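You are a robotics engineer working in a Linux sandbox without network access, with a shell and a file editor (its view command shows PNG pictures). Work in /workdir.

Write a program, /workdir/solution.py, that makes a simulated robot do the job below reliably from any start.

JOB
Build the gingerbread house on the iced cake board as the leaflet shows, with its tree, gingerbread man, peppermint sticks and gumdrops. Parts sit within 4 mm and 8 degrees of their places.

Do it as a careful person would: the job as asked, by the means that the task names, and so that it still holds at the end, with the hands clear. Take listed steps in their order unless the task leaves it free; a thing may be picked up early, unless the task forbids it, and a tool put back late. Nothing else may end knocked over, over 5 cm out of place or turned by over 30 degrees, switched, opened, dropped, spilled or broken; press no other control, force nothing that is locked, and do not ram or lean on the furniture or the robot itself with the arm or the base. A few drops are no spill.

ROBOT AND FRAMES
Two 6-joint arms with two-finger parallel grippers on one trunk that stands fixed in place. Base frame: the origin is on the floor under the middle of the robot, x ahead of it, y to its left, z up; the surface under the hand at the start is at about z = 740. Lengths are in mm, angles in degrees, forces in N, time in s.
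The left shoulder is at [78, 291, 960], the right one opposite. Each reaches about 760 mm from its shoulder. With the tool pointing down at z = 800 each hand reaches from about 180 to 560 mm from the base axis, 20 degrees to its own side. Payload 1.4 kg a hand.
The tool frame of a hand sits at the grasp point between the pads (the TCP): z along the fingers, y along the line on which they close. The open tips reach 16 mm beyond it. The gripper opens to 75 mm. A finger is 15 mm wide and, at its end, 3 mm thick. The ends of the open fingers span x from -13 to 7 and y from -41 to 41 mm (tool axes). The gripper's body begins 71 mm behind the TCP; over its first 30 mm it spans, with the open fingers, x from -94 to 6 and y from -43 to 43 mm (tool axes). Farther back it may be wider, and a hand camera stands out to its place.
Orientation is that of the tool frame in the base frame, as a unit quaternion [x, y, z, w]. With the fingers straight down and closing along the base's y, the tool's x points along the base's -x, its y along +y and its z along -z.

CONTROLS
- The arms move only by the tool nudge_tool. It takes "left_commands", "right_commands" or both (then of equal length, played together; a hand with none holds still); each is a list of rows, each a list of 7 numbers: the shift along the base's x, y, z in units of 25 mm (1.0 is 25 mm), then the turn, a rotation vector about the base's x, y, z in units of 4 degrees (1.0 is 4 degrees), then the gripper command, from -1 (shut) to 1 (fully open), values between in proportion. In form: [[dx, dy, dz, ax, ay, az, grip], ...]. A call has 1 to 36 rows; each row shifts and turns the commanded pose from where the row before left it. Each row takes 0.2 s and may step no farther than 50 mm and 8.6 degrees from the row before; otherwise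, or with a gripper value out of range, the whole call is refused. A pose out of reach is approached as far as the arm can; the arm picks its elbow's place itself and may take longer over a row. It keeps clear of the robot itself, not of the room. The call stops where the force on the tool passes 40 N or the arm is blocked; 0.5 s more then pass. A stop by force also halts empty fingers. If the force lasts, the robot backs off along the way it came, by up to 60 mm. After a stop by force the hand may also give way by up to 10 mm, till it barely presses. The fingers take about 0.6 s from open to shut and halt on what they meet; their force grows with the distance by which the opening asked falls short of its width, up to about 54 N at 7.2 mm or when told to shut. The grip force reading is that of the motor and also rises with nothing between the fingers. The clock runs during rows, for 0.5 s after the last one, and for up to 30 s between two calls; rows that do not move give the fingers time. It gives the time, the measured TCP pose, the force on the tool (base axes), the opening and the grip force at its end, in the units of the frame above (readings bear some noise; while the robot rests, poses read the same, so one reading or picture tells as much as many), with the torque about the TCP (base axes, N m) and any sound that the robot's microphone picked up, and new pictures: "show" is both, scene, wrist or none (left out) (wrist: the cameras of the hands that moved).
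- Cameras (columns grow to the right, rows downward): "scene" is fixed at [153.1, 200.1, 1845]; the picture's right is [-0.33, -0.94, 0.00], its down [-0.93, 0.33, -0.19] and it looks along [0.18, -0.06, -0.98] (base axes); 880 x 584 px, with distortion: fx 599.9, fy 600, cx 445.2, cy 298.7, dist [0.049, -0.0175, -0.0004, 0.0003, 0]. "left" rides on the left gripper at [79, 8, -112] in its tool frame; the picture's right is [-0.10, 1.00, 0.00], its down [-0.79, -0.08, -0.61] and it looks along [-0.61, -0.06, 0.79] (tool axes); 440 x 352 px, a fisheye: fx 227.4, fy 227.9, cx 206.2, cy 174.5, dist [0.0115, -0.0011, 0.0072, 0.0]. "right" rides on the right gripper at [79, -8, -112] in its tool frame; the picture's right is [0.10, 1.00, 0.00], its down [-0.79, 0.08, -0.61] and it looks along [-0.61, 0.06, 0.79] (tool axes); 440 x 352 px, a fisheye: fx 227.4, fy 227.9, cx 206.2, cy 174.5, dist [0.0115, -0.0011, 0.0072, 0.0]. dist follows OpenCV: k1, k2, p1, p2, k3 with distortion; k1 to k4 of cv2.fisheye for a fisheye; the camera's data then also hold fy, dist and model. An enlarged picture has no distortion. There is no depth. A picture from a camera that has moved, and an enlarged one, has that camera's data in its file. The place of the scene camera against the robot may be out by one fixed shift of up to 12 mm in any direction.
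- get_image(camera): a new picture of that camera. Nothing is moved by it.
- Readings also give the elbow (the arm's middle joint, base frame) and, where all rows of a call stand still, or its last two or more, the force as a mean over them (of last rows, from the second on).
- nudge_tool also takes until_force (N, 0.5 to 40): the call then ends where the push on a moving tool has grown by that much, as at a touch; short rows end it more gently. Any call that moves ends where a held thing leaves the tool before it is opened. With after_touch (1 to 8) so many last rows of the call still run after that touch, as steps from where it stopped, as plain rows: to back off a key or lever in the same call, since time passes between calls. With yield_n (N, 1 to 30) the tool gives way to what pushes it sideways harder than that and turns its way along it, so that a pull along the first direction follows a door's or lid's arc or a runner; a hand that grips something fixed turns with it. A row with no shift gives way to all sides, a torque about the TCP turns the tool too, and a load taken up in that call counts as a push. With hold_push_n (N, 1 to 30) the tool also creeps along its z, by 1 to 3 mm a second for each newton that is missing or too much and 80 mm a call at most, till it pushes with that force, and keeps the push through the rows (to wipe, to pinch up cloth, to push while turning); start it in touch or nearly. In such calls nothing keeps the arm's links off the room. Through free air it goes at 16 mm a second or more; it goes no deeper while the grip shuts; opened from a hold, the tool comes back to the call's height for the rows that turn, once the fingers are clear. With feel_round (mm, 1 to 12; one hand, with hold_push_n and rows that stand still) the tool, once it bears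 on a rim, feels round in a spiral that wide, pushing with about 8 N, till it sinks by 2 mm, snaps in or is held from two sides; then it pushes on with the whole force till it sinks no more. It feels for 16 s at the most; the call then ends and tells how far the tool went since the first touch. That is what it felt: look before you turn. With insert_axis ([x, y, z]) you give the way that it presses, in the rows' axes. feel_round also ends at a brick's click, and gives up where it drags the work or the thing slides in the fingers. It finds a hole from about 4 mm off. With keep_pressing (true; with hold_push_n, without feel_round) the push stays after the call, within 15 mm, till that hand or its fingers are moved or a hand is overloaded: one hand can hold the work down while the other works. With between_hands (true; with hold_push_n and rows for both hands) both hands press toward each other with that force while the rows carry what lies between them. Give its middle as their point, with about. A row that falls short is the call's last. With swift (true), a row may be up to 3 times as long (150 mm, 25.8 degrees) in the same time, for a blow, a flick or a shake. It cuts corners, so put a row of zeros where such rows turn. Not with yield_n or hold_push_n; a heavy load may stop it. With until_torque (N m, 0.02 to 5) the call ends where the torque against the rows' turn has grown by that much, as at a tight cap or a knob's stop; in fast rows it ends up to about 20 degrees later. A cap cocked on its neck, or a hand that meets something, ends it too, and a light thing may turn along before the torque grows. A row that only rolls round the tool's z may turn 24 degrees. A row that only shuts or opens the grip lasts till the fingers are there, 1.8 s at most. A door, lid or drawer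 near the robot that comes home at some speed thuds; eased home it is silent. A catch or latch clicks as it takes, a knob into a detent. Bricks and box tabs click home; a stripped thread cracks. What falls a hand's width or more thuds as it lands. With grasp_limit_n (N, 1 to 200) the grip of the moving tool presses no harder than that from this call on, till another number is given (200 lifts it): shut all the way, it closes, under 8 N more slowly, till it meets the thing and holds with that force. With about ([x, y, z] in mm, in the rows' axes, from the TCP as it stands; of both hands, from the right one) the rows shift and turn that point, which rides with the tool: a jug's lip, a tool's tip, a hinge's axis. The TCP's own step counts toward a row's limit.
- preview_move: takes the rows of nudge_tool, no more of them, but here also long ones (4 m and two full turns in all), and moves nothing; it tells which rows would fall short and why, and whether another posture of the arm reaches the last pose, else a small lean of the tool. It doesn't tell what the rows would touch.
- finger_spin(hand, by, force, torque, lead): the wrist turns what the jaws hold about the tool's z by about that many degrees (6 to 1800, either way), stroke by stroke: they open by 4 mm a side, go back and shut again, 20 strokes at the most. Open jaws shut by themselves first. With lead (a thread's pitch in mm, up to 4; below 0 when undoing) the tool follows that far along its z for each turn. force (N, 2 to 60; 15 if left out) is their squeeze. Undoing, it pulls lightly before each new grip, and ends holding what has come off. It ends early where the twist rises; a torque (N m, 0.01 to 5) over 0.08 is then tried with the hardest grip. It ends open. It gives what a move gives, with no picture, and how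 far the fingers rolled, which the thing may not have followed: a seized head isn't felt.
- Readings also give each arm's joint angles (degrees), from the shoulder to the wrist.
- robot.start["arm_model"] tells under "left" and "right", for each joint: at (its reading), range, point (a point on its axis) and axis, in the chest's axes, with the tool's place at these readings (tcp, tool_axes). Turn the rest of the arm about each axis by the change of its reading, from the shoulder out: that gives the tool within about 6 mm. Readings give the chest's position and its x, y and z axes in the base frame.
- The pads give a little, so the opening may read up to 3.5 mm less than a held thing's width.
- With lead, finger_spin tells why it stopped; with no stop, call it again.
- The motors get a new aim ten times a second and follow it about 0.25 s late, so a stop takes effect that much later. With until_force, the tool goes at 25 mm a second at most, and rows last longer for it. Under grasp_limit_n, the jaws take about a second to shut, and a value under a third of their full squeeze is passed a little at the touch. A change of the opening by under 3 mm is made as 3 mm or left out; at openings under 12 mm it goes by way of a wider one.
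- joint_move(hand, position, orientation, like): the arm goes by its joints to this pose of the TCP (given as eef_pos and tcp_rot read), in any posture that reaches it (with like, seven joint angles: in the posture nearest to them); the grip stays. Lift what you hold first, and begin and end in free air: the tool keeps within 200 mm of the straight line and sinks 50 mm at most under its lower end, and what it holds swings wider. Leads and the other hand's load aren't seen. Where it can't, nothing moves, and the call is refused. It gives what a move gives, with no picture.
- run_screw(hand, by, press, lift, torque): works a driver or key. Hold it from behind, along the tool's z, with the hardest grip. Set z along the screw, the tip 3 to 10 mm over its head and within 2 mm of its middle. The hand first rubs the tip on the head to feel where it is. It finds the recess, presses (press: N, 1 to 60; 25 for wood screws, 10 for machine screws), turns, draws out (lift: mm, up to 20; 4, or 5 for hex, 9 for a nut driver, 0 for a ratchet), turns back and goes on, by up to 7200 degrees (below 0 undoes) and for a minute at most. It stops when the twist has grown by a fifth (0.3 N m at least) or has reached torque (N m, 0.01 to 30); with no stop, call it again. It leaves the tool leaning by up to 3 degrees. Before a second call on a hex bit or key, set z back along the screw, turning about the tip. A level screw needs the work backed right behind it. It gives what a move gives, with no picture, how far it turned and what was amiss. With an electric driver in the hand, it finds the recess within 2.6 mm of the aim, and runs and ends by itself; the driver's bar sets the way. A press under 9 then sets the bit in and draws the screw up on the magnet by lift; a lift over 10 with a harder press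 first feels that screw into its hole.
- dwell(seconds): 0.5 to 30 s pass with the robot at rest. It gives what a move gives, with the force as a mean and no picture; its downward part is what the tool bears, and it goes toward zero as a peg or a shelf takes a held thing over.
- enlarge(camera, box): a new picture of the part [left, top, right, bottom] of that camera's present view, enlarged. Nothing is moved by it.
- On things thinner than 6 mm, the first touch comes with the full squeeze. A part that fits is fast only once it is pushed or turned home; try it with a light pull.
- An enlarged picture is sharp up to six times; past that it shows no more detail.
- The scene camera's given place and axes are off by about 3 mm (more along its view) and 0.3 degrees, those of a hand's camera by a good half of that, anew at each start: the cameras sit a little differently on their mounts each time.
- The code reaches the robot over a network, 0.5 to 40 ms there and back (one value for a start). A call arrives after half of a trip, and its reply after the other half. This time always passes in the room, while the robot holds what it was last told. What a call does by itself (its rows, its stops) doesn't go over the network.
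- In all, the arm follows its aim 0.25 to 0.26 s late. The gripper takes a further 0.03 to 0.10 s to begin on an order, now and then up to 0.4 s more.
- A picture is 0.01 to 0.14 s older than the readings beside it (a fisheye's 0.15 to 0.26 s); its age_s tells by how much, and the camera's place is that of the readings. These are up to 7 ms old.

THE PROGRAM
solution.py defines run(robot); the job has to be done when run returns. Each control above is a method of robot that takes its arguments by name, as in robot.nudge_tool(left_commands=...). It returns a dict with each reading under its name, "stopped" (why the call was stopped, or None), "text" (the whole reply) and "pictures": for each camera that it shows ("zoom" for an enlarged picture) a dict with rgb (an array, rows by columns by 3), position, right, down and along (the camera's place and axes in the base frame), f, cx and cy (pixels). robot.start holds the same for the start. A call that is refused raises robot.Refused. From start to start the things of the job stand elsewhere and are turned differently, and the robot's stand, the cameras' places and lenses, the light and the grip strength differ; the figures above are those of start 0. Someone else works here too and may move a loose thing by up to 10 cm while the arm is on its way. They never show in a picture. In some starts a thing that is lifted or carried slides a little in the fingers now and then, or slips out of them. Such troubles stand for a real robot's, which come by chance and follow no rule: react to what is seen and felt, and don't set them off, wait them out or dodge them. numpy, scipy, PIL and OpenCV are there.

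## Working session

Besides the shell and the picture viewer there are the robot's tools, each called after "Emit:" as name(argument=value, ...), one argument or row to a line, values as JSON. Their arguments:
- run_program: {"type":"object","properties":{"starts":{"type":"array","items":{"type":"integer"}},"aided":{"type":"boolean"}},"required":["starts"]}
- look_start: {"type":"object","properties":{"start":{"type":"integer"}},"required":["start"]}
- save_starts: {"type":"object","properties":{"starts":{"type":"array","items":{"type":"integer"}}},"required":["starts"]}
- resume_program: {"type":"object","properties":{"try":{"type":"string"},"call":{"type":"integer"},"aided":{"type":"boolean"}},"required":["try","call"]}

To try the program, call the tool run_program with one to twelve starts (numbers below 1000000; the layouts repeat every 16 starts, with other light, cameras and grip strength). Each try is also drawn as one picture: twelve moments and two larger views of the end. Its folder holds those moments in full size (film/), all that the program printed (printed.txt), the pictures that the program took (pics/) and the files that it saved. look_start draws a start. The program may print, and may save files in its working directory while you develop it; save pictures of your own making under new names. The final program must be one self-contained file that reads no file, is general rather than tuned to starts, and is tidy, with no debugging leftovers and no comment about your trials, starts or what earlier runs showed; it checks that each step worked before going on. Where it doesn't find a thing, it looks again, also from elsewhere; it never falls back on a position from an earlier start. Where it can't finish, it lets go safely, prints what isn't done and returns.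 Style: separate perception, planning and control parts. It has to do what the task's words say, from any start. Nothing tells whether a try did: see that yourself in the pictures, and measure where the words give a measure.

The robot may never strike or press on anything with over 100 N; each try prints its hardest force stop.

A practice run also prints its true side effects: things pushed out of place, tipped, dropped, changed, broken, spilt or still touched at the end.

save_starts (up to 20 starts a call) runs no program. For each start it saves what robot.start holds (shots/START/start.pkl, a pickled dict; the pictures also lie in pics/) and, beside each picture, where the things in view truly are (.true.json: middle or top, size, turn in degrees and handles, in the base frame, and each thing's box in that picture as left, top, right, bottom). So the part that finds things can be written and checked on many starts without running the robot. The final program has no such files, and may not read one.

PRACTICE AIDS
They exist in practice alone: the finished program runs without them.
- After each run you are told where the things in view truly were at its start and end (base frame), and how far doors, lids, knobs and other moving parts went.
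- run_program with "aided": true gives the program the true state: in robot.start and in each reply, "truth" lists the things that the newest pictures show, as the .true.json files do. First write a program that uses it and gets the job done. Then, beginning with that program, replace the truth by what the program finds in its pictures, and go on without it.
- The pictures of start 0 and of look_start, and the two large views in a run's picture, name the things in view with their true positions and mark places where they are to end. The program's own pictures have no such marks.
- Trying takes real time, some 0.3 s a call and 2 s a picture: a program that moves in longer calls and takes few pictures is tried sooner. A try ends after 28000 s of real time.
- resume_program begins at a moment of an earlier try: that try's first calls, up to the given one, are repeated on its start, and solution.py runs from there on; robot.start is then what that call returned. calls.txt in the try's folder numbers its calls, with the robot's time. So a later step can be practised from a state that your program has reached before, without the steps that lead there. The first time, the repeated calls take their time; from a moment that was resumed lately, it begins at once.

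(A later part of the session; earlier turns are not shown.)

Emit:
run_program(
  starts=[80,82,83,84,86,87,89,90,91,92,93,94],
  aided=true,
)

```text
start 80: the program ran to its end; ended at 1569 s after 1237 calls; force stops 0; side effects: none; picture: runs/050_start80/film.png
truly, at the start (base frame, mm): iced cake board middle [421.0, 13.0, 752.0], turned 173.0 degrees; gingerbread wall middle [360.0, 250.0, 779.0], turned -95.0 degrees; doorway gable middle [463.0, 241.0, 801.0], turned -95.0 degrees; tree half middle [487.0, 419.0, 789.0], turned -97.0 degrees; gingerbread roof middle [351.0, -426.0, 752.0], turned -160.0 degrees; gingerbread wall middle [411.0, 246.0, 779.0], turned -95.0 degrees; window gable middle [515.0, 237.0, 801.0], turned -95.0 degrees; tree half middle [539.0, 412.0, 789.0], turned -97.0 degrees; gingerbread roof middle [395.0, -206.0, 752.0], turned 1.0 degrees; gingerbread door cookie middle [384.0, 432.0, 773.0], turned -97.0 degrees; gingerbread man middle [436.0, 426.0, 778.0], turned -97.0 degrees; gingerbread chimney middle [479.0, -453.0, 763.0], turned -34.0 degrees; peppermint stick middle [478.0, -202.0, 775.0], turned -91.0 degrees; peppermint stick middle [478.0, -242.0, 775.0], turned -91.0 degrees; red gumdrop middle [288.0, -185.0, 750.0], turned -28.0 degrees; green gumdrop middle [467.0, -304.0, 750.0], turned -119.0 degrees
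truly, at the end (base frame, mm): iced cake board middle [393.0, 14.0, 752.0], turned 173.0 degrees; gingerbread wall middle [461.0, -16.0, 781.0], turned -96.0 degrees; doorway gable middle [423.0, 36.0, 803.0], turned -6.0 degrees; tree half middle [298.0, -17.0, 791.0], turned 174.0 degrees; gingerbread roof middle [376.0, -6.0, 839.0], turned -6.0 degrees; gingerbread wall middle [375.0, -6.0, 781.0], turned -96.0 degrees; window gable middle [412.0, -59.0, 803.0], turned -6.0 degrees; tree half middle [299.0, -18.0, 791.0], turned 84.0 degrees; gingerbread roof middle [460.0, -16.0, 839.0], turned -6.0 degrees; gingerbread door cookie middle [448.0, 57.0, 775.0], turned -96.0 degrees; gingerbread man middle [501.0, 75.0, 780.0], turned 173.0 degrees; gingerbread chimney middle [418.0, -10.0, 877.0], turned -6.0 degrees; peppermint stick middle [402.0, 102.0, 781.0], turned -67.0 degrees; peppermint stick middle [460.0, 95.0, 781.0], turned -106.0 degrees; red gumdrop middle [355.0, 93.0, 759.0], turned 86.0 degrees; green gumdrop middle [322.0, 97.0, 759.0], turned 94.0 degrees
The house is built.

start 82: the program ran to its end; ended at 1520 s after 1152 calls; force stops 0; side effects: ginger stick0 broken; ginger stick1 broken; picture: runs/050_start82/film.png
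truly, at the start (base frame, mm): iced cake board middle [460.0, 23.0, 752.0], turned 4.0 degrees; gingerbread wall middle [389.0, 242.0, 779.0], turned -92.0 degrees; doorway gable middle [492.0, 238.0, 801.0], turned -92.0 degrees; tree half middle [513.0, 378.0, 789.0], turned -97.0 degrees; gingerbread roof middle [377.0, -241.0, 752.0], turned -19.0 degrees; gingerbread wall middle [441.0, 240.0, 779.0], turned -92.0 degrees; window gable middle [544.0, 236.0, 801.0], turned -92.0 degrees; tree half middle [564.0, 372.0, 789.0], turned -97.0 degrees; gingerbread roof middle [496.0, -276.0, 752.0], turned -1.0 degrees; gingerbread door cookie middle [409.0, 390.0, 773.0], turned -97.0 degrees; gingerbread man middle [461.0, 384.0, 778.0], turned -97.0 degrees; gingerbread chimney middle [432.0, -455.0, 763.0], turned -170.0 degrees; peppermint stick middle [603.0, -210.0, 775.0], turned -122.0 degrees; peppermint stick middle [582.0, -245.0, 775.0], turned -122.0 degrees; red gumdrop middle [583.0, -318.0, 750.0], turned -6.0 degrees; green gumdrop middle [449.0, -126.0, 750.0], turned 146.0 degrees
truly, at the end (base frame, mm): iced cake board middle [461.0, 23.0, 752.0], turned 4.0 degrees; gingerbread wall middle [390.0, 39.0, 781.0], turned -85.0 degrees; doorway gable middle [438.0, -5.0, 803.0], turned 5.0 degrees; tree half middle [548.0, 72.0, 791.0], turned -174.0 degrees; gingerbread roof middle [476.0, 47.0, 839.0], turned 5.0 degrees; gingerbread wall middle [476.0, 47.0, 781.0], turned -85.0 degrees; window gable middle [430.0, 92.0, 803.0], turned 5.0 degrees; tree half middle [548.0, 71.0, 791.0], turned 96.0 degrees; gingerbread roof middle [392.0, 40.0, 839.0], turned 5.0 degrees; gingerbread door cookie middle [415.0, -29.0, 775.0], turned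 -85.0 degrees; gingerbread man middle [368.0, -59.0, 780.0], turned -175.0 degrees; gingerbread chimney middle [434.0, 44.0, 877.0], turned -175.0 degrees; peppermint stick middle [469.0, -65.0, 781.0], turned -37.0 degrees; peppermint stick middle [413.0, -69.0, 781.0], turned -117.0 degrees; red gumdrop middle [515.0, -46.0, 759.0], turned 116.0 degrees; green gumdrop middle [549.0, -44.0, 759.0], turned 129.0 degrees
The house is built.

start 83: the program ran to its end; ended at 1537 s after 1159 calls; force stops 0; side effects: none; picture: runs/050_start83/film.png
truly, at the start (base frame, mm): iced cake board middle [440.0, 10.0, 752.0], turned 19.0 degrees; gingerbread wall middle [350.0, 251.0, 779.0], turned -92.0 degrees; doorway gable middle [454.0, 247.0, 801.0], turned -92.0 degrees; tree half middle [511.0, 416.0, 789.0], turned -88.0 degrees; gingerbread roof middle [310.0, -223.0, 752.0], turned -5.0 degrees; gingerbread wall middle [402.0, 249.0, 779.0], turned -92.0 degrees; window gable middle [506.0, 245.0, 801.0], turned -92.0 degrees; tree half middle [563.0, 417.0, 789.0], turned -88.0 degrees; gingerbread roof middle [450.0, -230.0, 752.0], turned 12.0 degrees; gingerbread door cookie middle [407.0, 413.0, 773.0], turned -88.0 degrees; gingerbread man middle [459.0, 414.0, 778.0], turned -88.0 degrees; gingerbread chimney middle [367.0, -375.0, 763.0], turned 1.0 degrees; peppermint stick middle [573.0, -220.0, 775.0], turned -78.0 degrees; peppermint stick middle [582.0, -259.0, 775.0], turned -78.0 degrees; red gumdrop middle [455.0, -343.0, 750.0], turned 17.0 degrees; green gumdrop middle [474.0, -429.0, 750.0], turned -95.0 degrees
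truly, at the end (base frame, mm): iced cake board middle [440.0, 10.0, 752.0], turned 19.0 degrees; gingerbread wall middle [448.0, 37.0, 781.0], turned -71.0 degrees; doorway gable middle [423.0, -22.0, 803.0], turned 19.0 degrees; tree half middle [513.0, 78.0, 791.0], turned -161.0 degrees; gingerbread roof middle [448.0, 36.0, 839.0], turned 18.0 degrees; gingerbread wall middle [367.0, 9.0, 781.0], turned -71.0 degrees; window gable middle [393.0, 69.0, 803.0], turned 19.0 degrees; tree half middle [514.0, 78.0, 791.0], turned 109.0 degrees; gingerbread roof middle [368.0, 11.0, 839.0], turned -162.0 degrees; gingerbread door cookie middle [409.0, -52.0, 775.0], turned -71.0 degrees; gingerbread man middle [370.0, -91.0, 780.0], turned -161.0 degrees; gingerbread chimney middle [408.0, 24.0, 877.0], turned 18.0 degrees; peppermint stick middle [470.0, -74.0, 781.0], turned 99.0 degrees; peppermint stick middle [416.0, -92.0, 781.0], turned -22.0 degrees; red gumdrop middle [511.0, -44.0, 759.0], turned 137.0 degrees; green gumdrop middle [542.0, -34.0, 759.0], turned -57.0 degrees
The house is built.

start 84: the program ran to its end; ended at 1659 s after 1182 calls; force stops 0; side effects: none; picture: runs/050_start84/film.png
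truly, at the start (base frame, mm): iced cake board middle [311.0, 23.0, 752.0], turned -1.0 degrees; gingerbread wall middle [186.0, 248.0, 779.0], turned -89.0 degrees; doorway gable middle [290.0, 249.0, 801.0], turned -89.0 degrees; tree half middle [400.0, 388.0, 789.0], turned -93.0 degrees; gingerbread roof middle [213.0, -225.0, 752.0], turned -7.0 degrees; gingerbread wall middle [238.0, 248.0, 779.0], turned -89.0 degrees; window gable middle [342.0, 250.0, 801.0], turned -89.0 degrees; tree half middle [452.0, 386.0, 789.0], turned -93.0 degrees; gingerbread roof middle [302.0, -438.0, 752.0], turned -22.0 degrees; gingerbread door cookie middle [296.0, 394.0, 773.0], turned -93.0 degrees; gingerbread man middle [348.0, 391.0, 778.0], turned -93.0 degrees; gingerbread chimney middle [410.0, -316.0, 763.0], turned -163.0 degrees; peppermint stick middle [414.0, -139.0, 775.0], turned -124.0 degrees; peppermint stick middle [392.0, -173.0, 775.0], turned -124.0 degrees; red gumdrop middle [404.0, -257.0, 750.0], turned 30.0 degrees; green gumdrop middle [333.0, -306.0, 750.0], turned 132.0 degrees
truly, at the end (base frame, mm): iced cake board middle [311.0, 23.0, 752.0], turned -1.0 degrees; gingerbread wall middle [327.0, 44.0, 781.0], turned 88.0 degrees; doorway gable middle [284.0, -4.0, 803.0], turned -1.0 degrees; tree half middle [402.0, 62.0, 791.0], turned 179.0 degrees; gingerbread roof middle [243.0, 44.0, 839.0], turned -2.0 degrees; gingerbread wall middle [241.0, 45.0, 781.0], turned -92.0 degrees; window gable middle [287.0, 93.0, 803.0], turned -1.0 degrees; tree half middle [403.0, 62.0, 791.0], turned 89.0 degrees; gingerbread roof middle [327.0, 44.0, 839.0], turned -2.0 degrees; gingerbread door cookie middle [261.0, -26.0, 775.0], turned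 -91.0 degrees; gingerbread man middle [210.0, -51.0, 780.0], turned 179.0 degrees; gingerbread chimney middle [285.0, 45.0, 877.0], turned -2.0 degrees; peppermint stick middle [311.0, -67.0, 781.0], turned 139.0 degrees; peppermint stick middle [253.0, -66.0, 781.0], turned 159.0 degrees; red gumdrop middle [357.0, -53.0, 759.0], turned 50.0 degrees; green gumdrop middle [391.0, -52.0, 759.0], turned 154.0 degrees
The house is built.

start 86: the program ran to its end; ended at 1823 s after 1459 calls; force stops 0; side effects: none; picture: runs/050_start86/film.png
truly, at the start (base frame, mm): iced cake board middle [571.0, 59.0, 752.0], turned -87.0 degrees; gingerbread wall middle [401.0, 287.0, 779.0], turned -90.0 degrees; doorway gable middle [505.0, 288.0, 801.0], turned -90.0 degrees; tree half middle [546.0, 461.0, 789.0], turned -73.0 degrees; gingerbread roof middle [395.0, -83.0, 752.0], turned 177.0 degrees; gingerbread wall middle [453.0, 287.0, 779.0], turned -90.0 degrees; window gable middle [557.0, 288.0, 801.0], turned -90.0 degrees; tree half middle [595.0, 477.0, 789.0], turned -73.0 degrees; gingerbread roof middle [477.0, -259.0, 752.0], turned -47.0 degrees; gingerbread door cookie middle [446.0, 431.0, 773.0], turned -73.0 degrees; gingerbread man middle [496.0, 446.0, 778.0], turned -73.0 degrees; gingerbread chimney middle [555.0, -414.0, 763.0], turned -123.0 degrees; peppermint stick middle [675.0, -221.0, 775.0], turned -118.0 degrees; peppermint stick middle [656.0, -256.0, 775.0], turned -118.0 degrees; red gumdrop middle [616.0, -139.0, 750.0], turned -78.0 degrees; green gumdrop middle [356.0, -283.0, 750.0], turned 82.0 degrees
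truly, at the end (base frame, mm): iced cake board middle [538.0, 59.0, 752.0], turned -82.0 degrees; gingerbread wall middle [551.0, 132.0, 781.0], turned 8.0 degrees; doorway gable middle [511.0, 82.0, 803.0], turned -82.0 degrees; tree half middle [592.0, -25.0, 791.0], turned -84.0 degrees; gingerbread roof middle [554.0, 130.0, 839.0], turned -82.0 degrees; gingerbread wall middle [563.0, 46.0, 781.0], turned 8.0 degrees; window gable middle [605.0, 95.0, 803.0], turned -82.0 degrees; tree half middle [593.0, -24.0, 791.0], turned -174.0 degrees; gingerbread roof middle [565.0, 46.0, 839.0], turned -82.0 degrees; gingerbread door cookie middle [484.0, 100.0, 775.0], turned -172.0 degrees; gingerbread man middle [452.0, 147.0, 780.0], turned 99.0 degrees; gingerbread chimney middle [559.0, 88.0, 877.0], turned -82.0 degrees; peppermint stick middle [443.0, 103.0, 781.0], turned -82.0 degrees; peppermint stick middle [451.0, 45.0, 781.0], turned -102.0 degrees; red gumdrop middle [472.0, 2.0, 759.0], turned -101.0 degrees; green gumdrop middle [477.0, -31.0, 759.0], turned -141.0 degrees
The house is built.

start 87: the program ran to its end; ended at 1896 s after 1599 calls; force stops 0; side effects: ginger stick1 broken; picture: runs/050_start87/film.png
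truly, at the start (base frame, mm): iced cake board middle [498.0, -6.0, 752.0], turned -86.0 degrees; gingerbread wall middle [378.0, 252.0, 779.0], turned -91.0 degrees; doorway gable middle [482.0, 251.0, 801.0], turned -91.0 degrees; tree half middle [542.0, 425.0, 789.0], turned -90.0 degrees; gingerbread roof middle [397.0, -452.0, 752.0], turned -179.0 degrees; gingerbread wall middle [430.0, 251.0, 779.0], turned -91.0 degrees; window gable middle [534.0, 250.0, 801.0], turned -91.0 degrees; tree half middle [594.0, 425.0, 789.0], turned -90.0 degrees; gingerbread roof middle [451.0, -231.0, 752.0], turned 1.0 degrees; gingerbread door cookie middle [438.0, 424.0, 773.0], turned -90.0 degrees; gingerbread man middle [490.0, 424.0, 778.0], turned -90.0 degrees; gingerbread chimney middle [591.0, -425.0, 763.0], turned -7.0 degrees; peppermint stick middle [544.0, -187.0, 775.0], turned -102.0 degrees; peppermint stick middle [535.0, -226.0, 775.0], turned -102.0 degrees; red gumdrop middle [630.0, -324.0, 750.0], turned -72.0 degrees; green gumdrop middle [606.0, -222.0, 750.0], turned 71.0 degrees
truly, at the end (base frame, mm): iced cake board middle [499.0, -6.0, 752.0], turned -86.0 degrees; gingerbread wall middle [517.0, 66.0, 781.0], turned 4.0 degrees; doorway gable middle [472.0, 20.0, 803.0], turned -86.0 degrees; tree half middle [547.0, -94.0, 791.0], turned -87.0 degrees; gingerbread roof middle [524.0, -20.0, 839.0], turned -86.0 degrees; gingerbread wall middle [522.0, -19.0, 781.0], turned 4.0 degrees; window gable middle [568.0, 26.0, 803.0], turned -86.0 degrees; tree half middle [548.0, -95.0, 791.0], turned -177.0 degrees; gingerbread roof middle [518.0, 65.0, 839.0], turned 93.0 degrees; gingerbread door cookie middle [440.0, 425.0, 773.0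], turned -90.0 degrees; gingerbread man middle [420.0, 89.0, 780.0], turned 95.0 degrees; gingerbread chimney middle [522.0, 23.0, 877.0], turned 94.0 degrees; peppermint stick middle [407.0, 45.0, 781.0], turned -47.0 degrees; peppermint stick middle [411.0, -13.0, 781.0], turned 95.0 degrees; red gumdrop middle [430.0, -59.0, 759.0], turned -99.0 degrees; green gumdrop middle [429.0, -91.0, 759.0], turned 108.0 degrees
Giving up a step: the door does not stay in its place
Not done: door

start 89: the program ran to its end; ended at 1495 s after 1180 calls; force stops 0; side effects: none; picture: runs/050_start89/film.png
truly, at the start (base frame, mm): iced cake board middle [415.0, -12.0, 752.0], turned -3.0 degrees; gingerbread wall middle [314.0, 256.0, 779.0], turned -90.0 degrees; doorway gable middle [418.0, 255.0, 801.0], turned -90.0 degrees; tree half middle [411.0, 423.0, 789.0], turned -96.0 degrees; gingerbread roof middle [310.0, -224.0, 752.0], turned -8.0 degrees; gingerbread wall middle [366.0, 255.0, 779.0], turned -90.0 degrees; window gable middle [470.0, 255.0, 801.0], turned -90.0 degrees; tree half middle [463.0, 418.0, 789.0], turned -96.0 degrees; gingerbread roof middle [424.0, -212.0, 752.0], turned 3.0 degrees; gingerbread door cookie middle [308.0, 433.0, 773.0], turned -96.0 degrees; gingerbread man middle [360.0, 428.0, 778.0], turned -96.0 degrees; gingerbread chimney middle [517.0, -424.0, 763.0], turned -160.0 degrees; peppermint stick middle [580.0, -261.0, 775.0], turned -85.0 degrees; peppermint stick middle [583.0, -301.0, 775.0], turned -85.0 degrees; red gumdrop middle [464.0, -402.0, 750.0], turned -82.0 degrees; green gumdrop middle [503.0, -224.0, 750.0], turned 8.0 degrees
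truly, at the end (base frame, mm): iced cake board middle [415.0, -12.0, 752.0], turned -3.0 degrees; gingerbread wall middle [431.0, 9.0, 781.0], turned -93.0 degrees; doorway gable middle [386.0, -36.0, 803.0], turned -2.0 degrees; tree half middle [508.0, 25.0, 791.0], turned 177.0 degrees; gingerbread roof middle [347.0, 14.0, 839.0], turned -3.0 degrees; gingerbread wall middle [345.0, 14.0, 781.0], turned -93.0 degrees; window gable middle [392.0, 60.0, 803.0], turned -3.0 degrees; tree half middle [508.0, 25.0, 791.0], turned 87.0 degrees; gingerbread roof middle [431.0, 11.0, 839.0], turned -3.0 degrees; gingerbread door cookie middle [363.0, -59.0, 775.0], turned -93.0 degrees; gingerbread man middle [311.0, -81.0, 780.0], turned 178.0 degrees; gingerbread chimney middle [389.0, 11.0, 877.0], turned 177.0 degrees; peppermint stick middle [355.0, -98.0, 781.0], turned 138.0 degrees; peppermint stick middle [413.0, -101.0, 781.0], turned 118.0 degrees; red gumdrop middle [461.0, -88.0, 759.0], turned -168.0 degrees; green gumdrop middle [492.0, -91.0, 759.0], turned -118.0 degrees
The house is built.

start 90: the program ran to its end; ended at 1536 s after 1127 calls; force stops 0; side effects: none; picture: runs/050_start90/film.png
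truly, at the start (base frame, mm): iced cake board middle [420.0, 118.0, 752.0], turned 89.0 degrees; gingerbread wall middle [245.0, 344.0, 779.0], turned -88.0 degrees; doorway gable middle [349.0, 348.0, 801.0], turned -88.0 degrees; tree half middle [396.0, 506.0, 789.0], turned -123.0 degrees; gingerbread roof middle [283.0, -249.0, 752.0], turned 176.0 degrees; gingerbread wall middle [297.0, 346.0, 779.0], turned -88.0 degrees; window gable middle [401.0, 350.0, 801.0], turned -88.0 degrees; tree half middle [439.0, 477.0, 789.0], turned -123.0 degrees; gingerbread roof middle [398.0, -147.0, 752.0], turned 4.0 degrees; gingerbread door cookie middle [308.0, 563.0, 773.0], turned -123.0 degrees; gingerbread man middle [352.0, 534.0, 778.0], turned -123.0 degrees; gingerbread chimney middle [493.0, -321.0, 763.0], turned 81.0 degrees; peppermint stick middle [510.0, -75.0, 775.0], turned -92.0 degrees; peppermint stick middle [509.0, -115.0, 775.0], turned -92.0 degrees; red gumdrop middle [273.0, -113.0, 750.0], turned -62.0 degrees; green gumdrop middle [243.0, 69.0, 750.0], turned -86.0 degrees
truly, at the end (base frame, mm): iced cake board middle [420.0, 118.0, 752.0], turned 89.0 degrees; gingerbread wall middle [397.0, 46.0, 781.0], turned 179.0 degrees; doorway gable middle [447.0, 90.0, 803.0], turned 89.0 degrees; tree half middle [380.0, 209.0, 791.0], turned 89.0 degrees; gingerbread roof middle [398.0, 49.0, 839.0], turned 89.0 degrees; gingerbread wall middle [399.0, 132.0, 781.0], turned 179.0 degrees; window gable middle [350.0, 91.0, 803.0], turned 89.0 degrees; tree half middle [380.0, 210.0, 791.0], turned 178.0 degrees; gingerbread roof middle [399.0, 133.0, 839.0], turned 89.0 degrees; gingerbread door cookie middle [469.0, 67.0, 775.0],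 turned 179.0 degrees; gingerbread man middle [493.0, 16.0, 780.0], turned 89.0 degrees; gingerbread chimney middle [398.0, 91.0, 877.0], turned 89.0 degrees; peppermint stick middle [510.0, 118.0, 781.0], turned -174.0 degrees; peppermint stick middle [509.0, 60.0, 781.0], turned -52.0 degrees; red gumdrop middle [496.0, 163.0, 759.0], turned -17.0 degrees; green gumdrop middle [498.0, 197.0, 759.0], turned 64.0 degrees
The house is built.

start 91: the program ran to its end; ended at 1679 s after 1292 calls; force stops 0; side effects: none; picture: runs/050_start91/film.png
truly, at the start (base frame, mm): iced cake board middle [431.0, 10.0, 752.0], turned 92.0 degrees; gingerbread wall middle [338.0, 239.0, 779.0], turned -87.0 degrees; doorway gable middle [442.0, 246.0, 801.0], turned -87.0 degrees; tree half middle [469.0, 410.0, 789.0], turned -93.0 degrees; gingerbread roof middle [316.0, -257.0, 752.0], turned 171.0 degrees; gingerbread wall middle [390.0, 242.0, 779.0], turned -87.0 degrees; window gable middle [494.0, 249.0, 801.0], turned -87.0 degrees; tree half middle [521.0, 407.0, 789.0], turned -93.0 degrees; gingerbread roof middle [496.0, -501.0, 752.0], turned 23.0 degrees; gingerbread door cookie middle [366.0, 416.0, 773.0], turned -93.0 degrees; gingerbread man middle [417.0, 413.0, 778.0], turned -93.0 degrees; gingerbread chimney middle [391.0, -372.0, 763.0], turned 47.0 degrees; peppermint stick middle [437.0, -261.0, 775.0], turned -79.0 degrees; peppermint stick middle [445.0, -300.0, 775.0], turned -79.0 degrees; red gumdrop middle [548.0, -323.0, 750.0], turned 134.0 degrees; green gumdrop middle [263.0, -438.0, 750.0], turned -33.0 degrees
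truly, at the end (base frame, mm): iced cake board middle [431.0, 10.0, 752.0], turned 92.0 degrees; gingerbread wall middle [409.0, 25.0, 781.0], turned 2.0 degrees; doorway gable middle [458.0, -16.0, 803.0], turned -87.0 degrees; tree half middle [387.0, 99.0, 791.0], turned 92.0 degrees; gingerbread roof middle [411.0, -60.0, 839.0], turned 92.0 degrees; gingerbread wall middle [412.0, -62.0, 781.0], turned 3.0 degrees; window gable middle [362.0, -20.0, 803.0], turned -88.0 degrees; tree half middle [387.0, 99.0, 791.0], turned 2.0 degrees; gingerbread roof middle [410.0, 25.0, 839.0], turned 92.0 degrees; gingerbread door cookie middle [483.0, -37.0, 775.0], turned -178.0 degrees; gingerbread man middle [510.0, -87.0, 780.0], turned 91.0 degrees; gingerbread chimney middle [410.0, -18.0, 877.0], turned 92.0 degrees; peppermint stick middle [523.0, -43.0, 781.0], turned -49.0 degrees; peppermint stick middle [520.0, 16.0, 781.0], turned 32.0 degrees; red gumdrop middle [504.0, 60.0, 759.0], turned -17.0 degrees; green gumdrop middle [503.0, 95.0, 762.0], turned 96.0 degrees
The house is built.

start 92: the program ran to its end; ended at 1538 s after 1182 calls; force stops 0; side effects: none; picture: runs/050_start92/film.png
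truly, at the start (base frame, mm): iced cake board middle [509.0, -12.0, 752.0], turned -88.0 degrees; gingerbread wall middle [369.0, 243.0, 779.0], turned -96.0 degrees; doorway gable middle [473.0, 231.0, 801.0], turned -96.0 degrees; tree half middle [481.0, 415.0, 789.0], turned -78.0 degrees; gingerbread roof middle [362.0, -255.0, 752.0], turned 10.0 degrees; gingerbread wall middle [421.0, 237.0, 779.0], turned -96.0 degrees; window gable middle [524.0, 226.0, 801.0], turned -96.0 degrees; tree half middle [532.0, 426.0, 789.0], turned -78.0 degrees; gingerbread roof middle [521.0, -241.0, 752.0], turned 0.0 degrees; gingerbread door cookie middle [379.0, 394.0, 773.0], turned -78.0 degrees; gingerbread man middle [430.0, 405.0, 778.0], turned -78.0 degrees; gingerbread chimney middle [570.0, -416.0, 763.0], turned 87.0 degrees; peppermint stick middle [616.0, -217.0, 775.0], turned -71.0 degrees; peppermint stick middle [629.0, -255.0, 775.0], turned -71.0 degrees; red gumdrop middle [390.0, -381.0, 750.0], turned -85.0 degrees; green gumdrop middle [467.0, -387.0, 750.0], turned 79.0 degrees
truly, at the end (base frame, mm): iced cake board middle [509.0, -12.0, 752.0], turned -89.0 degrees; gingerbread wall middle [530.0, 59.0, 781.0], turned 2.0 degrees; doorway gable middle [483.0, 14.0, 803.0], turned -88.0 degrees; tree half middle [554.0, -102.0, 791.0], turned -89.0 degrees; gingerbread roof middle [531.0, 58.0, 839.0], turned 92.0 degrees; gingerbread wall middle [532.0, -27.0, 781.0], turned 2.0 degrees; window gable middle [579.0, 17.0, 803.0], turned -88.0 degrees; tree half middle [555.0, -103.0, 791.0], turned -177.0 degrees; gingerbread roof middle [532.0, -27.0, 839.0], turned -88.0 degrees; gingerbread door cookie middle [459.0, 35.0, 775.0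], turned -178.0 degrees; gingerbread man middle [433.0, 85.0, 780.0], turned 93.0 degrees; gingerbread chimney middle [532.0, 16.0, 877.0], turned 92.0 degrees; peppermint stick middle [419.0, 42.0, 781.0], turned -50.0 degrees; peppermint stick middle [420.0, -16.0, 781.0], turned 10.0 degrees; red gumdrop middle [437.0, -63.0, 759.0], turned 89.0 degrees; green gumdrop middle [439.0, -95.0, 759.0], turned 110.0 degrees
The house is built.

start 93: the program ran to its end; ended at 1600 s after 1212 calls; force stops 0; side effects: none; picture: runs/050_start93/film.png
truly, at the start (base frame, mm): iced cake board middle [425.0, 20.0, 752.0], turned 8.0 degrees; gingerbread wall middle [343.0, 247.0, 779.0], turned -94.0 degrees; doorway gable middle [447.0, 240.0, 801.0], turned -94.0 degrees; tree half middle [424.0, 438.0, 789.0], turned -61.0 degrees; gingerbread roof middle [340.0, -295.0, 752.0], turned -177.0 degrees; gingerbread wall middle [395.0, 243.0, 779.0], turned -94.0 degrees; window gable middle [499.0, 236.0, 801.0], turned -94.0 degrees; tree half middle [470.0, 463.0, 789.0], turned -61.0 degrees; gingerbread roof middle [465.0, -230.0, 752.0], turned 18.0 degrees; gingerbread door cookie middle [333.0, 388.0, 773.0], turned -61.0 degrees; gingerbread man middle [379.0, 413.0, 778.0], turned -61.0 degrees; gingerbread chimney middle [376.0, -408.0, 763.0], turned -13.0 degrees; peppermint stick middle [563.0, -243.0, 775.0], turned -92.0 degrees; peppermint stick middle [561.0, -283.0, 775.0], turned -92.0 degrees; red gumdrop middle [507.0, -347.0, 750.0], turned -174.0 degrees; green gumdrop middle [559.0, -185.0, 750.0], turned 89.0 degrees
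truly, at the end (base frame, mm): iced cake board middle [425.0, 20.0, 752.0], turned 8.0 degrees; gingerbread wall middle [353.0, 32.0, 781.0], turned -82.0 degrees; doorway gable middle [403.0, -9.0, 803.0], turned 9.0 degrees; tree half middle [509.0, 73.0, 791.0], turned 9.0 degrees; gingerbread roof middle [438.0, 43.0, 839.0], turned -172.0 degrees; gingerbread wall middle [437.0, 44.0, 781.0], turned -82.0 degrees; window gable middle [389.0, 86.0, 803.0], turned 8.0 degrees; tree half middle [509.0, 74.0, 791.0], turned -80.0 degrees; gingerbread roof middle [354.0, 32.0, 839.0], turned -172.0 degrees; gingerbread door cookie middle [384.0, -36.0, 775.0], turned -81.0 degrees; gingerbread man middle [337.0, -69.0, 780.0], turned 8.0 degrees; gingerbread chimney middle [396.0, 38.0, 877.0], turned 8.0 degrees; peppermint stick middle [441.0, -68.0, 781.0], turned 109.0 degrees; peppermint stick middle [383.0, -76.0, 781.0], turned 109.0 degrees; red gumdrop middle [485.0, -46.0, 759.0], turned -145.0 degrees; green gumdrop middle [517.0, -41.0, 759.0], turned -104.0 degrees
The house is built.

start 94: the program ran to its end; ended at 1568 s after 955 calls; force stops 1, the hardest at 40 N; side effects: none; picture: runs/050_start94/film.png
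truly, at the start (base frame, mm): iced cake board middle [479.0, 54.0, 752.0], turned -98.0 degrees; gingerbread wall middle [307.0, 290.0, 779.0], turned -90.0 degrees; doorway gable middle [411.0, 290.0, 801.0], turned -90.0 degrees; tree half middle [437.0, 478.0, 789.0], turned -88.0 degrees; gingerbread roof middle [326.0, -285.0, 752.0], turned -7.0 degrees; gingerbread wall middle [359.0, 290.0, 779.0], turned -90.0 degrees; window gable middle [463.0, 290.0, 801.0], turned -90.0 degrees; tree half middle [489.0, 480.0, 789.0], turned -88.0 degrees; gingerbread roof middle [468.0, -183.0, 752.0], turned 6.0 degrees; gingerbread door cookie middle [333.0, 475.0, 773.0], turned -88.0 degrees; gingerbread man middle [385.0, 476.0, 778.0], turned -88.0 degrees; gingerbread chimney middle [429.0, -335.0, 763.0], turned 54.0 degrees; peppermint stick middle [580.0, -168.0, 775.0], turned -105.0 degrees; peppermint stick middle [570.0, -207.0, 775.0], turned -105.0 degrees; red gumdrop middle [374.0, -151.0, 750.0], turned 134.0 degrees; green gumdrop middle [303.0, -167.0, 750.0], turned 35.0 degrees
truly, at the end (base frame, mm): iced cake board middle [479.0, 54.0, 752.0], turned -98.0 degrees; gingerbread wall middle [529.0, 143.0, 770.0], turned 177.0 degrees; doorway gable middle [491.0, 181.0, 807.0], turned -136.0 degrees; tree half middle [436.0, 498.0, 772.0], turned -88.0 degrees; gingerbread roof middle [546.0, 227.0, 840.0], turned -87.0 degrees; gingerbread wall middle [501.0, 50.0, 778.0], turned 172.0 degrees; window gable middle [587.0, 185.0, 806.0], turned 46.0 degrees; tree half middle [489.0, 480.0, 789.0], turned -88.0 degrees; gingerbread roof middle [536.0, 229.0, 753.0], turned -99.0 degrees; gingerbread door cookie middle [437.0, 109.0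, 775.0], turned 172.0 degrees; gingerbread man middle [385.0, 476.0, 778.0], turned -88.0 degrees; gingerbread chimney middle [431.0, -332.0, 764.0], turned 53.0 degrees; peppermint stick middle [580.0, -168.0, 775.0], turned -105.0 degrees; peppermint stick middle [570.0, -207.0, 775.0], turned -105.0 degrees; red gumdrop middle [374.0, -151.0, 750.0], turned 134.0 degrees; green gumdrop middle [303.0, -167.0, 750.0], turned 35.0 degrees
Giving up a step: the lower tree half does not stay in its place
Giving up a step: the board is not to be found
Giving up a step: the man is out of reach
Giving up a step: the yellow gumdrop is out of reach
Giving up a step: the green gumdrop is out of reach
Giving up a step: the red gumdrop is out of reach
Giving up a step: the stick is out of reach
Not done: lower tree half, chimney, man, upper tree half, yellow gumdrop, green gumdrop, red gumdrop, stick, stick
```

```bash
cd /workdir/dev; for s in 80 82 83 84 86 87 89 90 91 92 93 94; do echo "== $s"; grep -h "TROUBLE\|INTERR\|GIVEN\|JAM\|REFUSED\|drawn\|dragged" ../runs/050_start$s/log.txt | cut -c1-140 | head -14; done
```

```text
== 80
[93 198s]   dragged 21.10 4.90
[101 206s]   drawn [403.6 18.7] 174.41 goal [384.9 19.3] 174.27
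[115 225s]   dragged 21.10 5.50
[123 233s]   drawn [399.9 17.9] 174.40 goal [384.9 19.3] 174.27
[137 252s]   dragged 21.10 5.50
[145 260s]   drawn [400.3 18.4] 174.50 goal [384.9 19.3] 174.27
[159 279s]   dragged 21.10 6.10
[168 288s]   drawn [399.1 18.4] 174.35 goal [384.9 19.3] 174.27
[182 307s]   dragged 21.10 6.30
[190 314s]   drawn [397.9 18.6] 174.37 goal [384.9 19.3] 174.27
== 82
== 83
== 84
[73 136s] INTERRUPTED right None (right hand out of reach, approached as far as the arm can: row 4 (row 4: the arm would meet the robot's bo
[841 1172s] TROUBLE Lost lost sight of the yellow gumdrop
[852 1199s] TROUBLE Lost lost sight of the yellow gumdrop
[868 1227s] TROUBLE Lost lost sight of the yellow gumdrop
[879 1252s] TROUBLE Lost lost sight of the yellow gumdrop
[951 1367s] TROUBLE Lost lost sight of the green gumdrop
== 86
[95 203s]   dragged 22.10 6.30
[104 211s]   drawn [542.5 51.5] -85.08 goal [526.4 52.6] -76.38
[118 232s]   dragged 22.10 5.80
[126 240s]   drawn [536.5 53.0] -84.16 goal [526.4 52.6] -76.38
[140 260s]   dragged 22.10 6.70
[150 269s]   drawn [536.9 53.4] -83.74 goal [526.4 52.6] -76.38
[164 290s]   dragged 22.10 6.60
[173 299s]   drawn [536.4 52.6] -83.78 goal [526.4 52.6] -76.38
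[187 319s]   dragged 22.10 5.90
[196 327s]   drawn [535.2 52.8] -83.36 goal [526.4 52.6] -76.38
[436 619s]   JAM [0.0 0.0] [67.6 67.7 67.8 67.8]
[514 668s]   JAM [0.0 0.0] [37.5 37.5 35.1 35.1]
[901 1123s]   JAM [0.0 0.0] [7.1 6.7 6.6 6.2]
[1036 1322s]   JAM [0.0 0.0] [6.6 6.9 6.9 7.2]
== 87
[238 360s] TROUBLE Trouble the fingers cannot be set for the door
[290 414s] TROUBLE Trouble the fingers cannot be set for the door
[342 467s] TROUBLE Trouble the fingers cannot be set for the door
[394 522s] TROUBLE Trouble the fingers cannot be set for the door
[446 576s] TROUBLE Trouble the fingers cannot be set for the door
[498 630s] TROUBLE Trouble the fingers cannot be set for the door
[550 686s] TROUBLE Trouble the fingers cannot be set for the door
[553 690s] GIVEN UP the door does not stay in its place
[601 744s]   JAM [0.0 0.0] [58.6 58.7 58.6 58.7]
[643 770s]   JAM [0.0 0.0] [26.3 26.4 29.5 29.6]
[823 959s]   JAM (1,0) 1 [6.7 -1.6]
[1038 1208s] TROUBLE Lost lost sight of the chimney
[1249 1464s]   JAM [0.0 0.0] [39.5 39.4 39.7 39.6]
== 89
== 90
== 91
== 92
[687 898s] TROUBLE Trouble the chimney is off its place
== 93
[139 243s] TROUBLE Trouble the wall is off its place
== 94
[658 858s]   JAM [0.0 0.0] [7.1 7.1 6.9 6.9]
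[685 876s]   JAM [0.0 0.0] [9.7 9.6 9.4 9.4]
[714 898s]   JAM [0.0 1.2] [16.7 16.6 16.6 16.6]
[721 906s] INTERRUPTED left stopped in row 5 (left hand): the force on the tool passed its limit at 40 N (the readings are from after the st
[724 910s] TROUBLE Stopped stopped in row 5 (left hand): the force on the tool passed its limit at 40 N (the readings are from after the sto
[765 980s] TROUBLE Lost lost sight of the narrow rack
[781 1008s] TROUBLE Lost lost sight of the narrow rack
[798 1036s] TROUBLE Lost lost sight of the narrow rack
[815 1067s] TROUBLE Lost lost sight of the narrow rack
[832 1098s] TROUBLE Lost lost sight of the narrow rack
[849 1130s] TROUBLE Lost lost sight of the narrow rack
[854 1139s] GIVEN UP the lower tree half does not stay in its place
[879 1182s] TROUBLE Lost lost sight of the board
[948 1429s] GIVEN UP the board is not to be found
```

```bash
cd /workdir/dev; for f in $(ls ../runs/04[5-8]_*/log.txt ../runs/050*/log.txt); do awk -v r=$(basename $(dirname $f)) '/PLAN/{n=$0; sub(/.*PLAN /,"",n); sub(/ (left|right).*/,"",n)} /  down /{d=$(NF-1)} /gripped/&&n=="stick"{printf "%s %s:%s/%s ", (p++?"":r), d, $(NF-1), $NF} END{if(p) print ""}' $f; done
```

```text
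047_start49 28.70:7.30/22.10  30.40:8.60/12.90 
047_start51 30.60:8.10/19.70  30.30:8.70/11.60 
047_start52 28.80:8.10/21.90  30.10:9.00/6.00 
047_start53 28.60:7.50/24.60  30.40:8.70/10.40 
047_start58 29.30:8.00/22.80  30.00:8.40/12.40 
048_start65 28.60:7.60/24.30  30.40:7.00/24.20 
048_start68 29.10:8.70/13.10  30.60:8.10/24.90 
048_start69 28.50:5.50/42.20  30.30:8.50/13.00 
048_start70 28.50:8.50/17.90  29.50:9.00/9.20 
048_start72 29.00:5.90/36.90  30.40:7.70/23.70 
048_start75 28.60:7.60/24.50  29.50:9.00/9.80 
048_start76 29.40:9.10/6.30  30.40:8.80/7.80  29.90:6.50/37.20  29.40:6.50/34.40  29.60:6.80/33.20  29.90:7.30/9.10  30.40:6.80/22.50 
048_start78 28.60:6.00/36.60  29.60:9.10/8.60 
048_start79 29.00:8.30/22.50  30.40:8.90/10.70 
050_start80 28.70:6.40/39.20  30.20:7.60/25.20 
050_start82 28.90:6.00/40.90  30.00:6.00/39.70 
050_start83 28.50:8.40/17.00  30.40:8.70/9.60 
050_start84 29.40:8.90/11.00  29.90:9.00/6.30 
050_start86 28.80:6.90/12.50  30.00:7.80/24.10 
050_start87 29.00:6.20/35.50  30.60:7.60/22.70 
050_start89 28.50:7.40/22.70  30.30:7.40/25.70 
050_start90 30.00:9.20/8.00  29.20:8.90/12.70 
050_start91 28.50:7.50/24.50  30.50:7.80/25.90 
050_start92 28.70:8.00/21.70  29.70:7.70/27.60 
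050_start93 28.50:8.00/25.70  30.00:9.10/7.00 
```

```bash
cd /workdir/dev; for s in 87; do grep "narrowed" ../runs/050_start$s/log.txt | awk '{printf "%s>%s ", $(NF-1), $NF}' | cut -c1-700; echo; done; for d in ../runs/048_* ../runs/050_*; do echo -n "$(basename $d): "; grep "narrowed" $d/log.txt | head -8| awk '{printf "%s>%s ", $(NF-1), $NF}'; awk '/PLAN door/{f=1} f&&/  down /{print "down",$(NF-1),$NF; exit}' $d/log.txt; done
```

```text
29.10>29.70 28.80>28.50 29.40>29.70 28.50>28.50 29.70>29.70 29.10>29.70 28.80>28.50 29.40>29.70 28.50>28.50 29.70>29.70 29.10>29.70 28.80>28.50 29.40>29.70 28.50>28.50 29.70>29.70 29.10>29.70 28.80>28.50 29.40>29.70 28.50>28.50 29.70>29.70 29.10>29.70 28.80>28.50 29.40>29.70 28.50>28.50 29.70>29.70 29.10>29.70 28.80>28.50 29.40>29.70 28.50>28.50 29.70>29.70 29.10>29.70 28.80>28.50 29.40>29.70 28.50>28.50 29.70>29.70 29.10>29.70 28.80>28.50 29.40>29.70 28.50>28.50 29.70>29.70 29.10>29.70 28.80>28.50 29.40>29.70 28.50>28.50 29.70>29.70 29.10>29.70 28.80>28.50 29.40>29.70 28.50>28.50 29.70>29.70 29.10>29.70 28.80>28.50 29.40>29.70 28.50>28.50 29.70>29.70 29.10>29.70 28.80>28.50 29.40>29.70 28.5

048_start64: 29.10>28.80 down 29.80 5.30
048_start65: 29.10>28.80 down 29.80 6.70
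048_start68: 29.10>28.80 down 30.00 5.20
048_start69: 29.10>28.90 down 30.00 7.40
048_start70: 29.10>28.80 down 30.00 6.30
048_start72: 29.10>29.00 down 30.10 6.10
048_start75: 29.10>29.00 down 30.00 4.80
048_start76: 29.10>28.90 down 29.90 5.20
048_start78: 29.10>29.10 down 29.90 5.40
048_start79: 29.10>29.20 down 30.00 4.50
050_start80: 29.10>29.50 down 30.10 2.70
050_start82: 29.10>29.50 down 30.00 2.70
050_start83: 29.10>28.50 28.80>28.50 29.40>29.40 down 30.10 2.00
050_start84: 29.10>29.20 down 30.00 4.40
050_start86: 29.10>29.40 down 29.80 3.10
050_start87: 29.10>29.70 28.80>28.50 29.40>29.70 28.50>28.50 29.70>29.70 29.10>29.70 28.80>28.50 29.40>29.70 down 27.60 0.10
050_start89: 29.10>29.20 down 30.00 5.20
050_start90: 29.10>28.90 down 30.00 5.60
050_start91: 29.10>29.50 down 30.00 3.40
050_start92: 29.10>29.40 down 29.70 2.80
050_start93: 29.10>29.30 down 30.00 2.90
050_start94: 29.10>29.00 down 30.00 4.90
```

```bash
cd /workdir/dev; awk '/PLAN lower/{f=1} f{print} /TROUBLE/&&f{exit}' ../runs/050_start94/log.txt | grep -v "creep" | cut -c1-230 | head -60
```

```text
[602 785s] PLAN lower tree half left 2.20 0 20.00 [-0.5 0.0 -0.9 14.5 -0.0 69.1] 
[604 791s]   look lower tree half (307,0.85) (62,0.75) hand [0.1 0.3 0.4] thing [0.8 2.6 0.0] 0.20
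[606 794s]   look lower tree half (370,0.91) (101,0.96) hand [0.3 -0.1 0.0] thing [-1.1 -0.4 0.0] 0.10
[606 794s]   room 27.14
[608 796s]   look lower tree half (365,0.84) (97,0.85) hand [-0.3 -1.0 0.2] thing [0.2 -0.6 0.0] 0.10
[608 796s]   hover 10.00 [-0.4 -0.8 0.0] [0.0 0.1 0.0]
[613 800s]   look lower tree half (369,0.81) (98,0.78) hand [-0.1 0.2 -0.1] thing [0.0 0.0 -0.0] 0.00
[613 800s]   down [0.0 -0.3 0.1] 25.40 0.10
[614 802s]   gripped 5.60 11.40
[619 807s]   lifted 5.60 11.50
[620 807s]   in hand (82,0.91) [-0.5 -0.1 -0.4 -0.1 -0.3 -0.3]
[620 807s]   no route left (26,0.60)
[625 830s]   board (((135,0.75),(58,0.94)),((106,0.68),(91,0.89))) part [-1.5 0.4 0.2 0.2 -0.5 -0.5] hands ((3.24,1.25),(1.50,0.29))
[625 830s]   room 23.81
[628 834s]   board (((67,0.71),(30,0.86)),((97,0.66),(101,0.94))) part [-0.1 0.1 0.3 0.1 0.4 -0.3] hands ((0.94,0.25),(1.03,0.29))
[628 834s]   hover 19.50 [8.8 8.9 9.2 9.4] off [2.3 5.2] place [2.3 5.0 9.1 1.2 -0.4 -0.4] TRUE ([1.7 3.9 9.0],1,2) astray ()
[631 838s]   board (((80,0.75),(45,0.92)),((104,0.72),(97,0.92))) part [-0.2 0.1 0.1 0.0 0.1 -0.2] hands ((1.17,0.25),(0.69,0.25))
[631 838s]   hover 19.50 [22.0 21.9 21.5 21.5] off [0.6 1.7] place [-0.6 -1.6 21.7 -0.4 0.4 -0.1] TRUE ([-0.5 -2.5 21.0],1,0) astray ()
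[634 839s]   board (((76,0.67),(38,0.97)),((113,0.70),(100,0.95))) part [0.1 0.1 0.1 -0.1 0.2 -0.1] hands ((2.30,0.16),(0.68,0.14))
[634 839s]   moved 13.00 True [15.1 15.1 14.8 14.9] off [1.0 2.3] place [1.0 2.2 15.0 0.4 0.2 -0.3] TRUE ([1.1 0.7 12.0],1,1) astray ()
[637 840s]   board (((80,0.75),(42,0.91)),((107,0.75),(94,0.91))) part [-0.4 -0.0 -0.2 -0.1 -0.2 -0.0] hands ((4.25,0.19),(0.38,0.14))
[637 840s]   risen [19.4 19.3 18.9 18.8] off [1.4 2.8] place [-1.4 -2.6 19.1 -0.8 0.5 -0.4] TRUE ([-0.5 -2.5 22.0],1,0) astray ()
[637 840s]   room 23.76
[640 844s]   board (((105,0.81),(48,1.00)),((110,0.75),(99,0.93))) part [0.2 0.1 0.2 0.2 0.3 0.1] hands ((3.65,0.21),(0.15,0.07))
[640 844s]   hover 19.50 [23.7 23.7 23.5 23.6] off [0.9 2.6] place [0.9 2.5 23.6 0.4 0.2 0.2] TRUE ([1.0 1.7 23.0],1,1) astray ()
[643 847s]   board (((77,0.71),(37,0.97)),((99,0.71),(94,0.92))) part [0.1 0.0 -0.1 0.1 0.0 -0.0] hands ((1.49,0.14),(0.39,0.15))
[643 847s]   hover 19.50 [12.4 12.4 12.7 12.7] off [1.2 2.6] place [1.1 2.5 12.6 0.6 -0.3 -0.2] TRUE ([1.0 1.7 12.0],1,1) astray ()
[646 850s]   board (((85,0.75),(43,0.98)),((111,0.74),(100,0.95))) part [0.1 -0.1 0.0 -0.1 0.0 0.1] hands ((0.45,0.15),(0.20,0.11))
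[646 850s]   hover 19.50 [19.3 19.3 19.2 19.2] off [0.6 0.7] place [0.5 0.7 19.2 0.1 0.2 0.1] TRUE ([0.2 -0.4 19.0],1,1) astray ()
[653 855s]   board (((77,0.75),(31,0.91)),((92,0.64),(98,0.95))) part [0.2 0.0 -0.1 0.0 0.1 -0.0] hands ((1.51,0.19),(0.45,0.14))
[653 855s]   moved 13.00 True [7.2 7.2 7.2 7.2] off [0.1 0.1] place [-0.1 -0.0 7.2 0.1 0.0 0.2] TRUE ([-1.5 -2.6 8.0],1,1) astray ()
[658 858s]   board (((77,0.79),(32,0.91)),((86,0.58),(102,0.95))) part [0.1 0.0 0.1 0.1 0.1 -0.1] hands ((2.26,0.28),(0.53,0.12))
[658 858s]   moved 3.50 False [7.1 7.1 6.9 6.9] off [1.2 1.1] place [-1.1 -0.9 7.0 0.1 0.2 0.4] TRUE ([-1.6 -1.6 7.0],1,1) astray ()
[658 858s]   JAM [0.0 0.0] [7.1 7.1 6.9 6.9]
[663 860s]   board (((71,0.71),(45,0.98)),((96,0.67),(98,0.93))) part [-0.3 0.1 0.0 -0.0 -0.1 -0.0] hands ((1.10,0.16),(0.31,0.05))
[663 860s]   risen [18.9 18.8 18.3 18.2] off [2.1 4.4] place [-2.0 -4.2 18.6 -0.8 0.5 0.4] TRUE ([-2.2 -4.8 20.0],1,1) astray ()
[663 860s]   room 22.19
[666 864s]   board (((99,0.83),(45,0.96)),((97,0.66),(98,0.94))) part [0.1 -0.0 -0.0 0.1 0.0 0.0] hands ((1.94,0.15),(0.14,0.04))
[666 864s]   hover 19.50 [20.5 20.5 20.3 20.3] off [0.3 0.2] place [-0.3 -0.2 20.4 -0.1 0.2 -0.1] TRUE ([-0.7 -0.5 20.0],1,1) astray ()
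[670 866s]   board (((81,0.73),(34,0.92)),((88,0.62),(98,0.93))) part [-0.1 -0.0 0.2 -0.1 0.0 -0.1] hands ((0.75,0.16),(0.13,0.05))
[670 866s]   moved 13.00 True [10.8 10.9 11.1 11.2] off [1.3 4.1] place [1.3 4.1 11.0 0.9 -0.3 -0.2] TRUE ([0.8 2.7 9.0],1,2) astray ()
[673 868s]   board (((83,0.73),(35,0.90)),((92,0.63),(99,0.96))) part [0.5 0.0 -0.6 0.1 -0.6 0.2] hands ((5.23,0.42),(0.49,0.22))
[673 868s]   risen [10.6 10.7 11.4 11.5] off [2.3 5.8] place [2.2 5.6 11.1 0.7 -0.7 -0.4] TRUE ([0.1 0.6 17.0],1,1) astray ()
[673 868s]   room 23.76
[676 871s]   board (((78,0.71),(41,0.95)),((103,0.67),(100,0.96))) part [-0.1 -0.1 0.4 -0.0 0.3 0.0] hands ((2.38,0.32),(0.39,0.15))
[676 871s]   hover 19.50 [17.3 17.4 17.6 17.6] off [1.7 1.3] place [1.7 1.3 17.5 0.2 -0.2 0.1] TRUE ([1.2 -0.2 17.0],1,1) astray ()
[682 875s]   board (((69,0.71),(36,0.90)),((106,0.68),(98,0.94))) part [-0.5 -0.1 0.9 -0.1 0.2 -0.1] hands ((6.42,0.65),(0.49,0.08))
[682 875s]   moved 13.00 True [12.9 12.9 12.9 12.9] off [0.8 1.8] place [-0.8 -1.7 12.9 -0.0 -0.0 0.2] TRUE ([0.2 -0.4 7.0],1,1) astray ()
[685 876s]   board (((79,0.77),(36,0.97)),((91,0.71),(99,0.95))) part [0.3 -0.0 -0.7 -0.1 0.1 -0.2] hands ((3.41,0.30),(0.43,0.10))
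[685 876s]   moved 3.50 False [9.7 9.6 9.4 9.4] off [1.1 2.4] place [-1.1 -2.4 9.5 -0.6 0.3 -0.1] TRUE ([-1.5 -2.6 9.0],1,0) astray ()
[685 876s]   JAM [0.0 0.0] [9.7 9.6 9.4 9.4]
[688 878s]   board (((70,0.69),(38,0.88)),((89,0.64),(95,0.93))) part [0.1 0.1 -1.4 0.0 -0.1 0.0] hands ((4.19,0.40),(0.55,0.06))
[688 878s]   risen [13.8 13.7 13.2 13.0] off [2.3 5.5] place [-2.3 -5.5 13.4 -1.3 0.6 -0.0] TRUE ([-2.9 -6.9 18.0],1,1) astray ()
[688 878s]   room 22.25
[691 882s]   board (((123,0.80),(50,0.94)),((96,0.63),(97,0.92))) part [-0.5 -0.1 1.2 0.0 0.2 0.2] hands ((3.59,0.22),(0.17,0.04))
[691 882s]   hover 19.50 [25.7 25.6 25.2 25.2] off [1.3 0.7] place [-1.3 0.6 25.4 -0.4 0.4 0.0] TRUE ([-1.9 0.3 25.0],1,0) astray ()
[696 885s]   board (((84,0.76),(34,0.97)),((93,0.61),(96,0.94))) part [-0.1 0.1 0.0 0.1 0.1 -0.1] hands ((1.38,0.08),(0.21,0.07))
[696 885s]   moved 13.00 True [9.3 9.4 9.4 9.5] off [0.4 3.3] place [0.4 4.5 9.4 0.9 -0.1 0.0] TRUE ([-0.2 2.6 9.0],1,2) astray ()
[699 886s]   board (((77,0.71),(38,0.90)),((91,0.64),(97,0.92))) part [-0.4 -0.0 0.3 -0.1 0.3 0.1] hands ((1.56,0.19),(0.43,0.10))
[699 886s]   risen [13.9 13.9 13.6 13.6] off [0.5 0.5] place [-0.5 1.6 13.7 0.3 0.3 0.3] TRUE ([0.8 2.7 12.0],2,1) astray ()
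```

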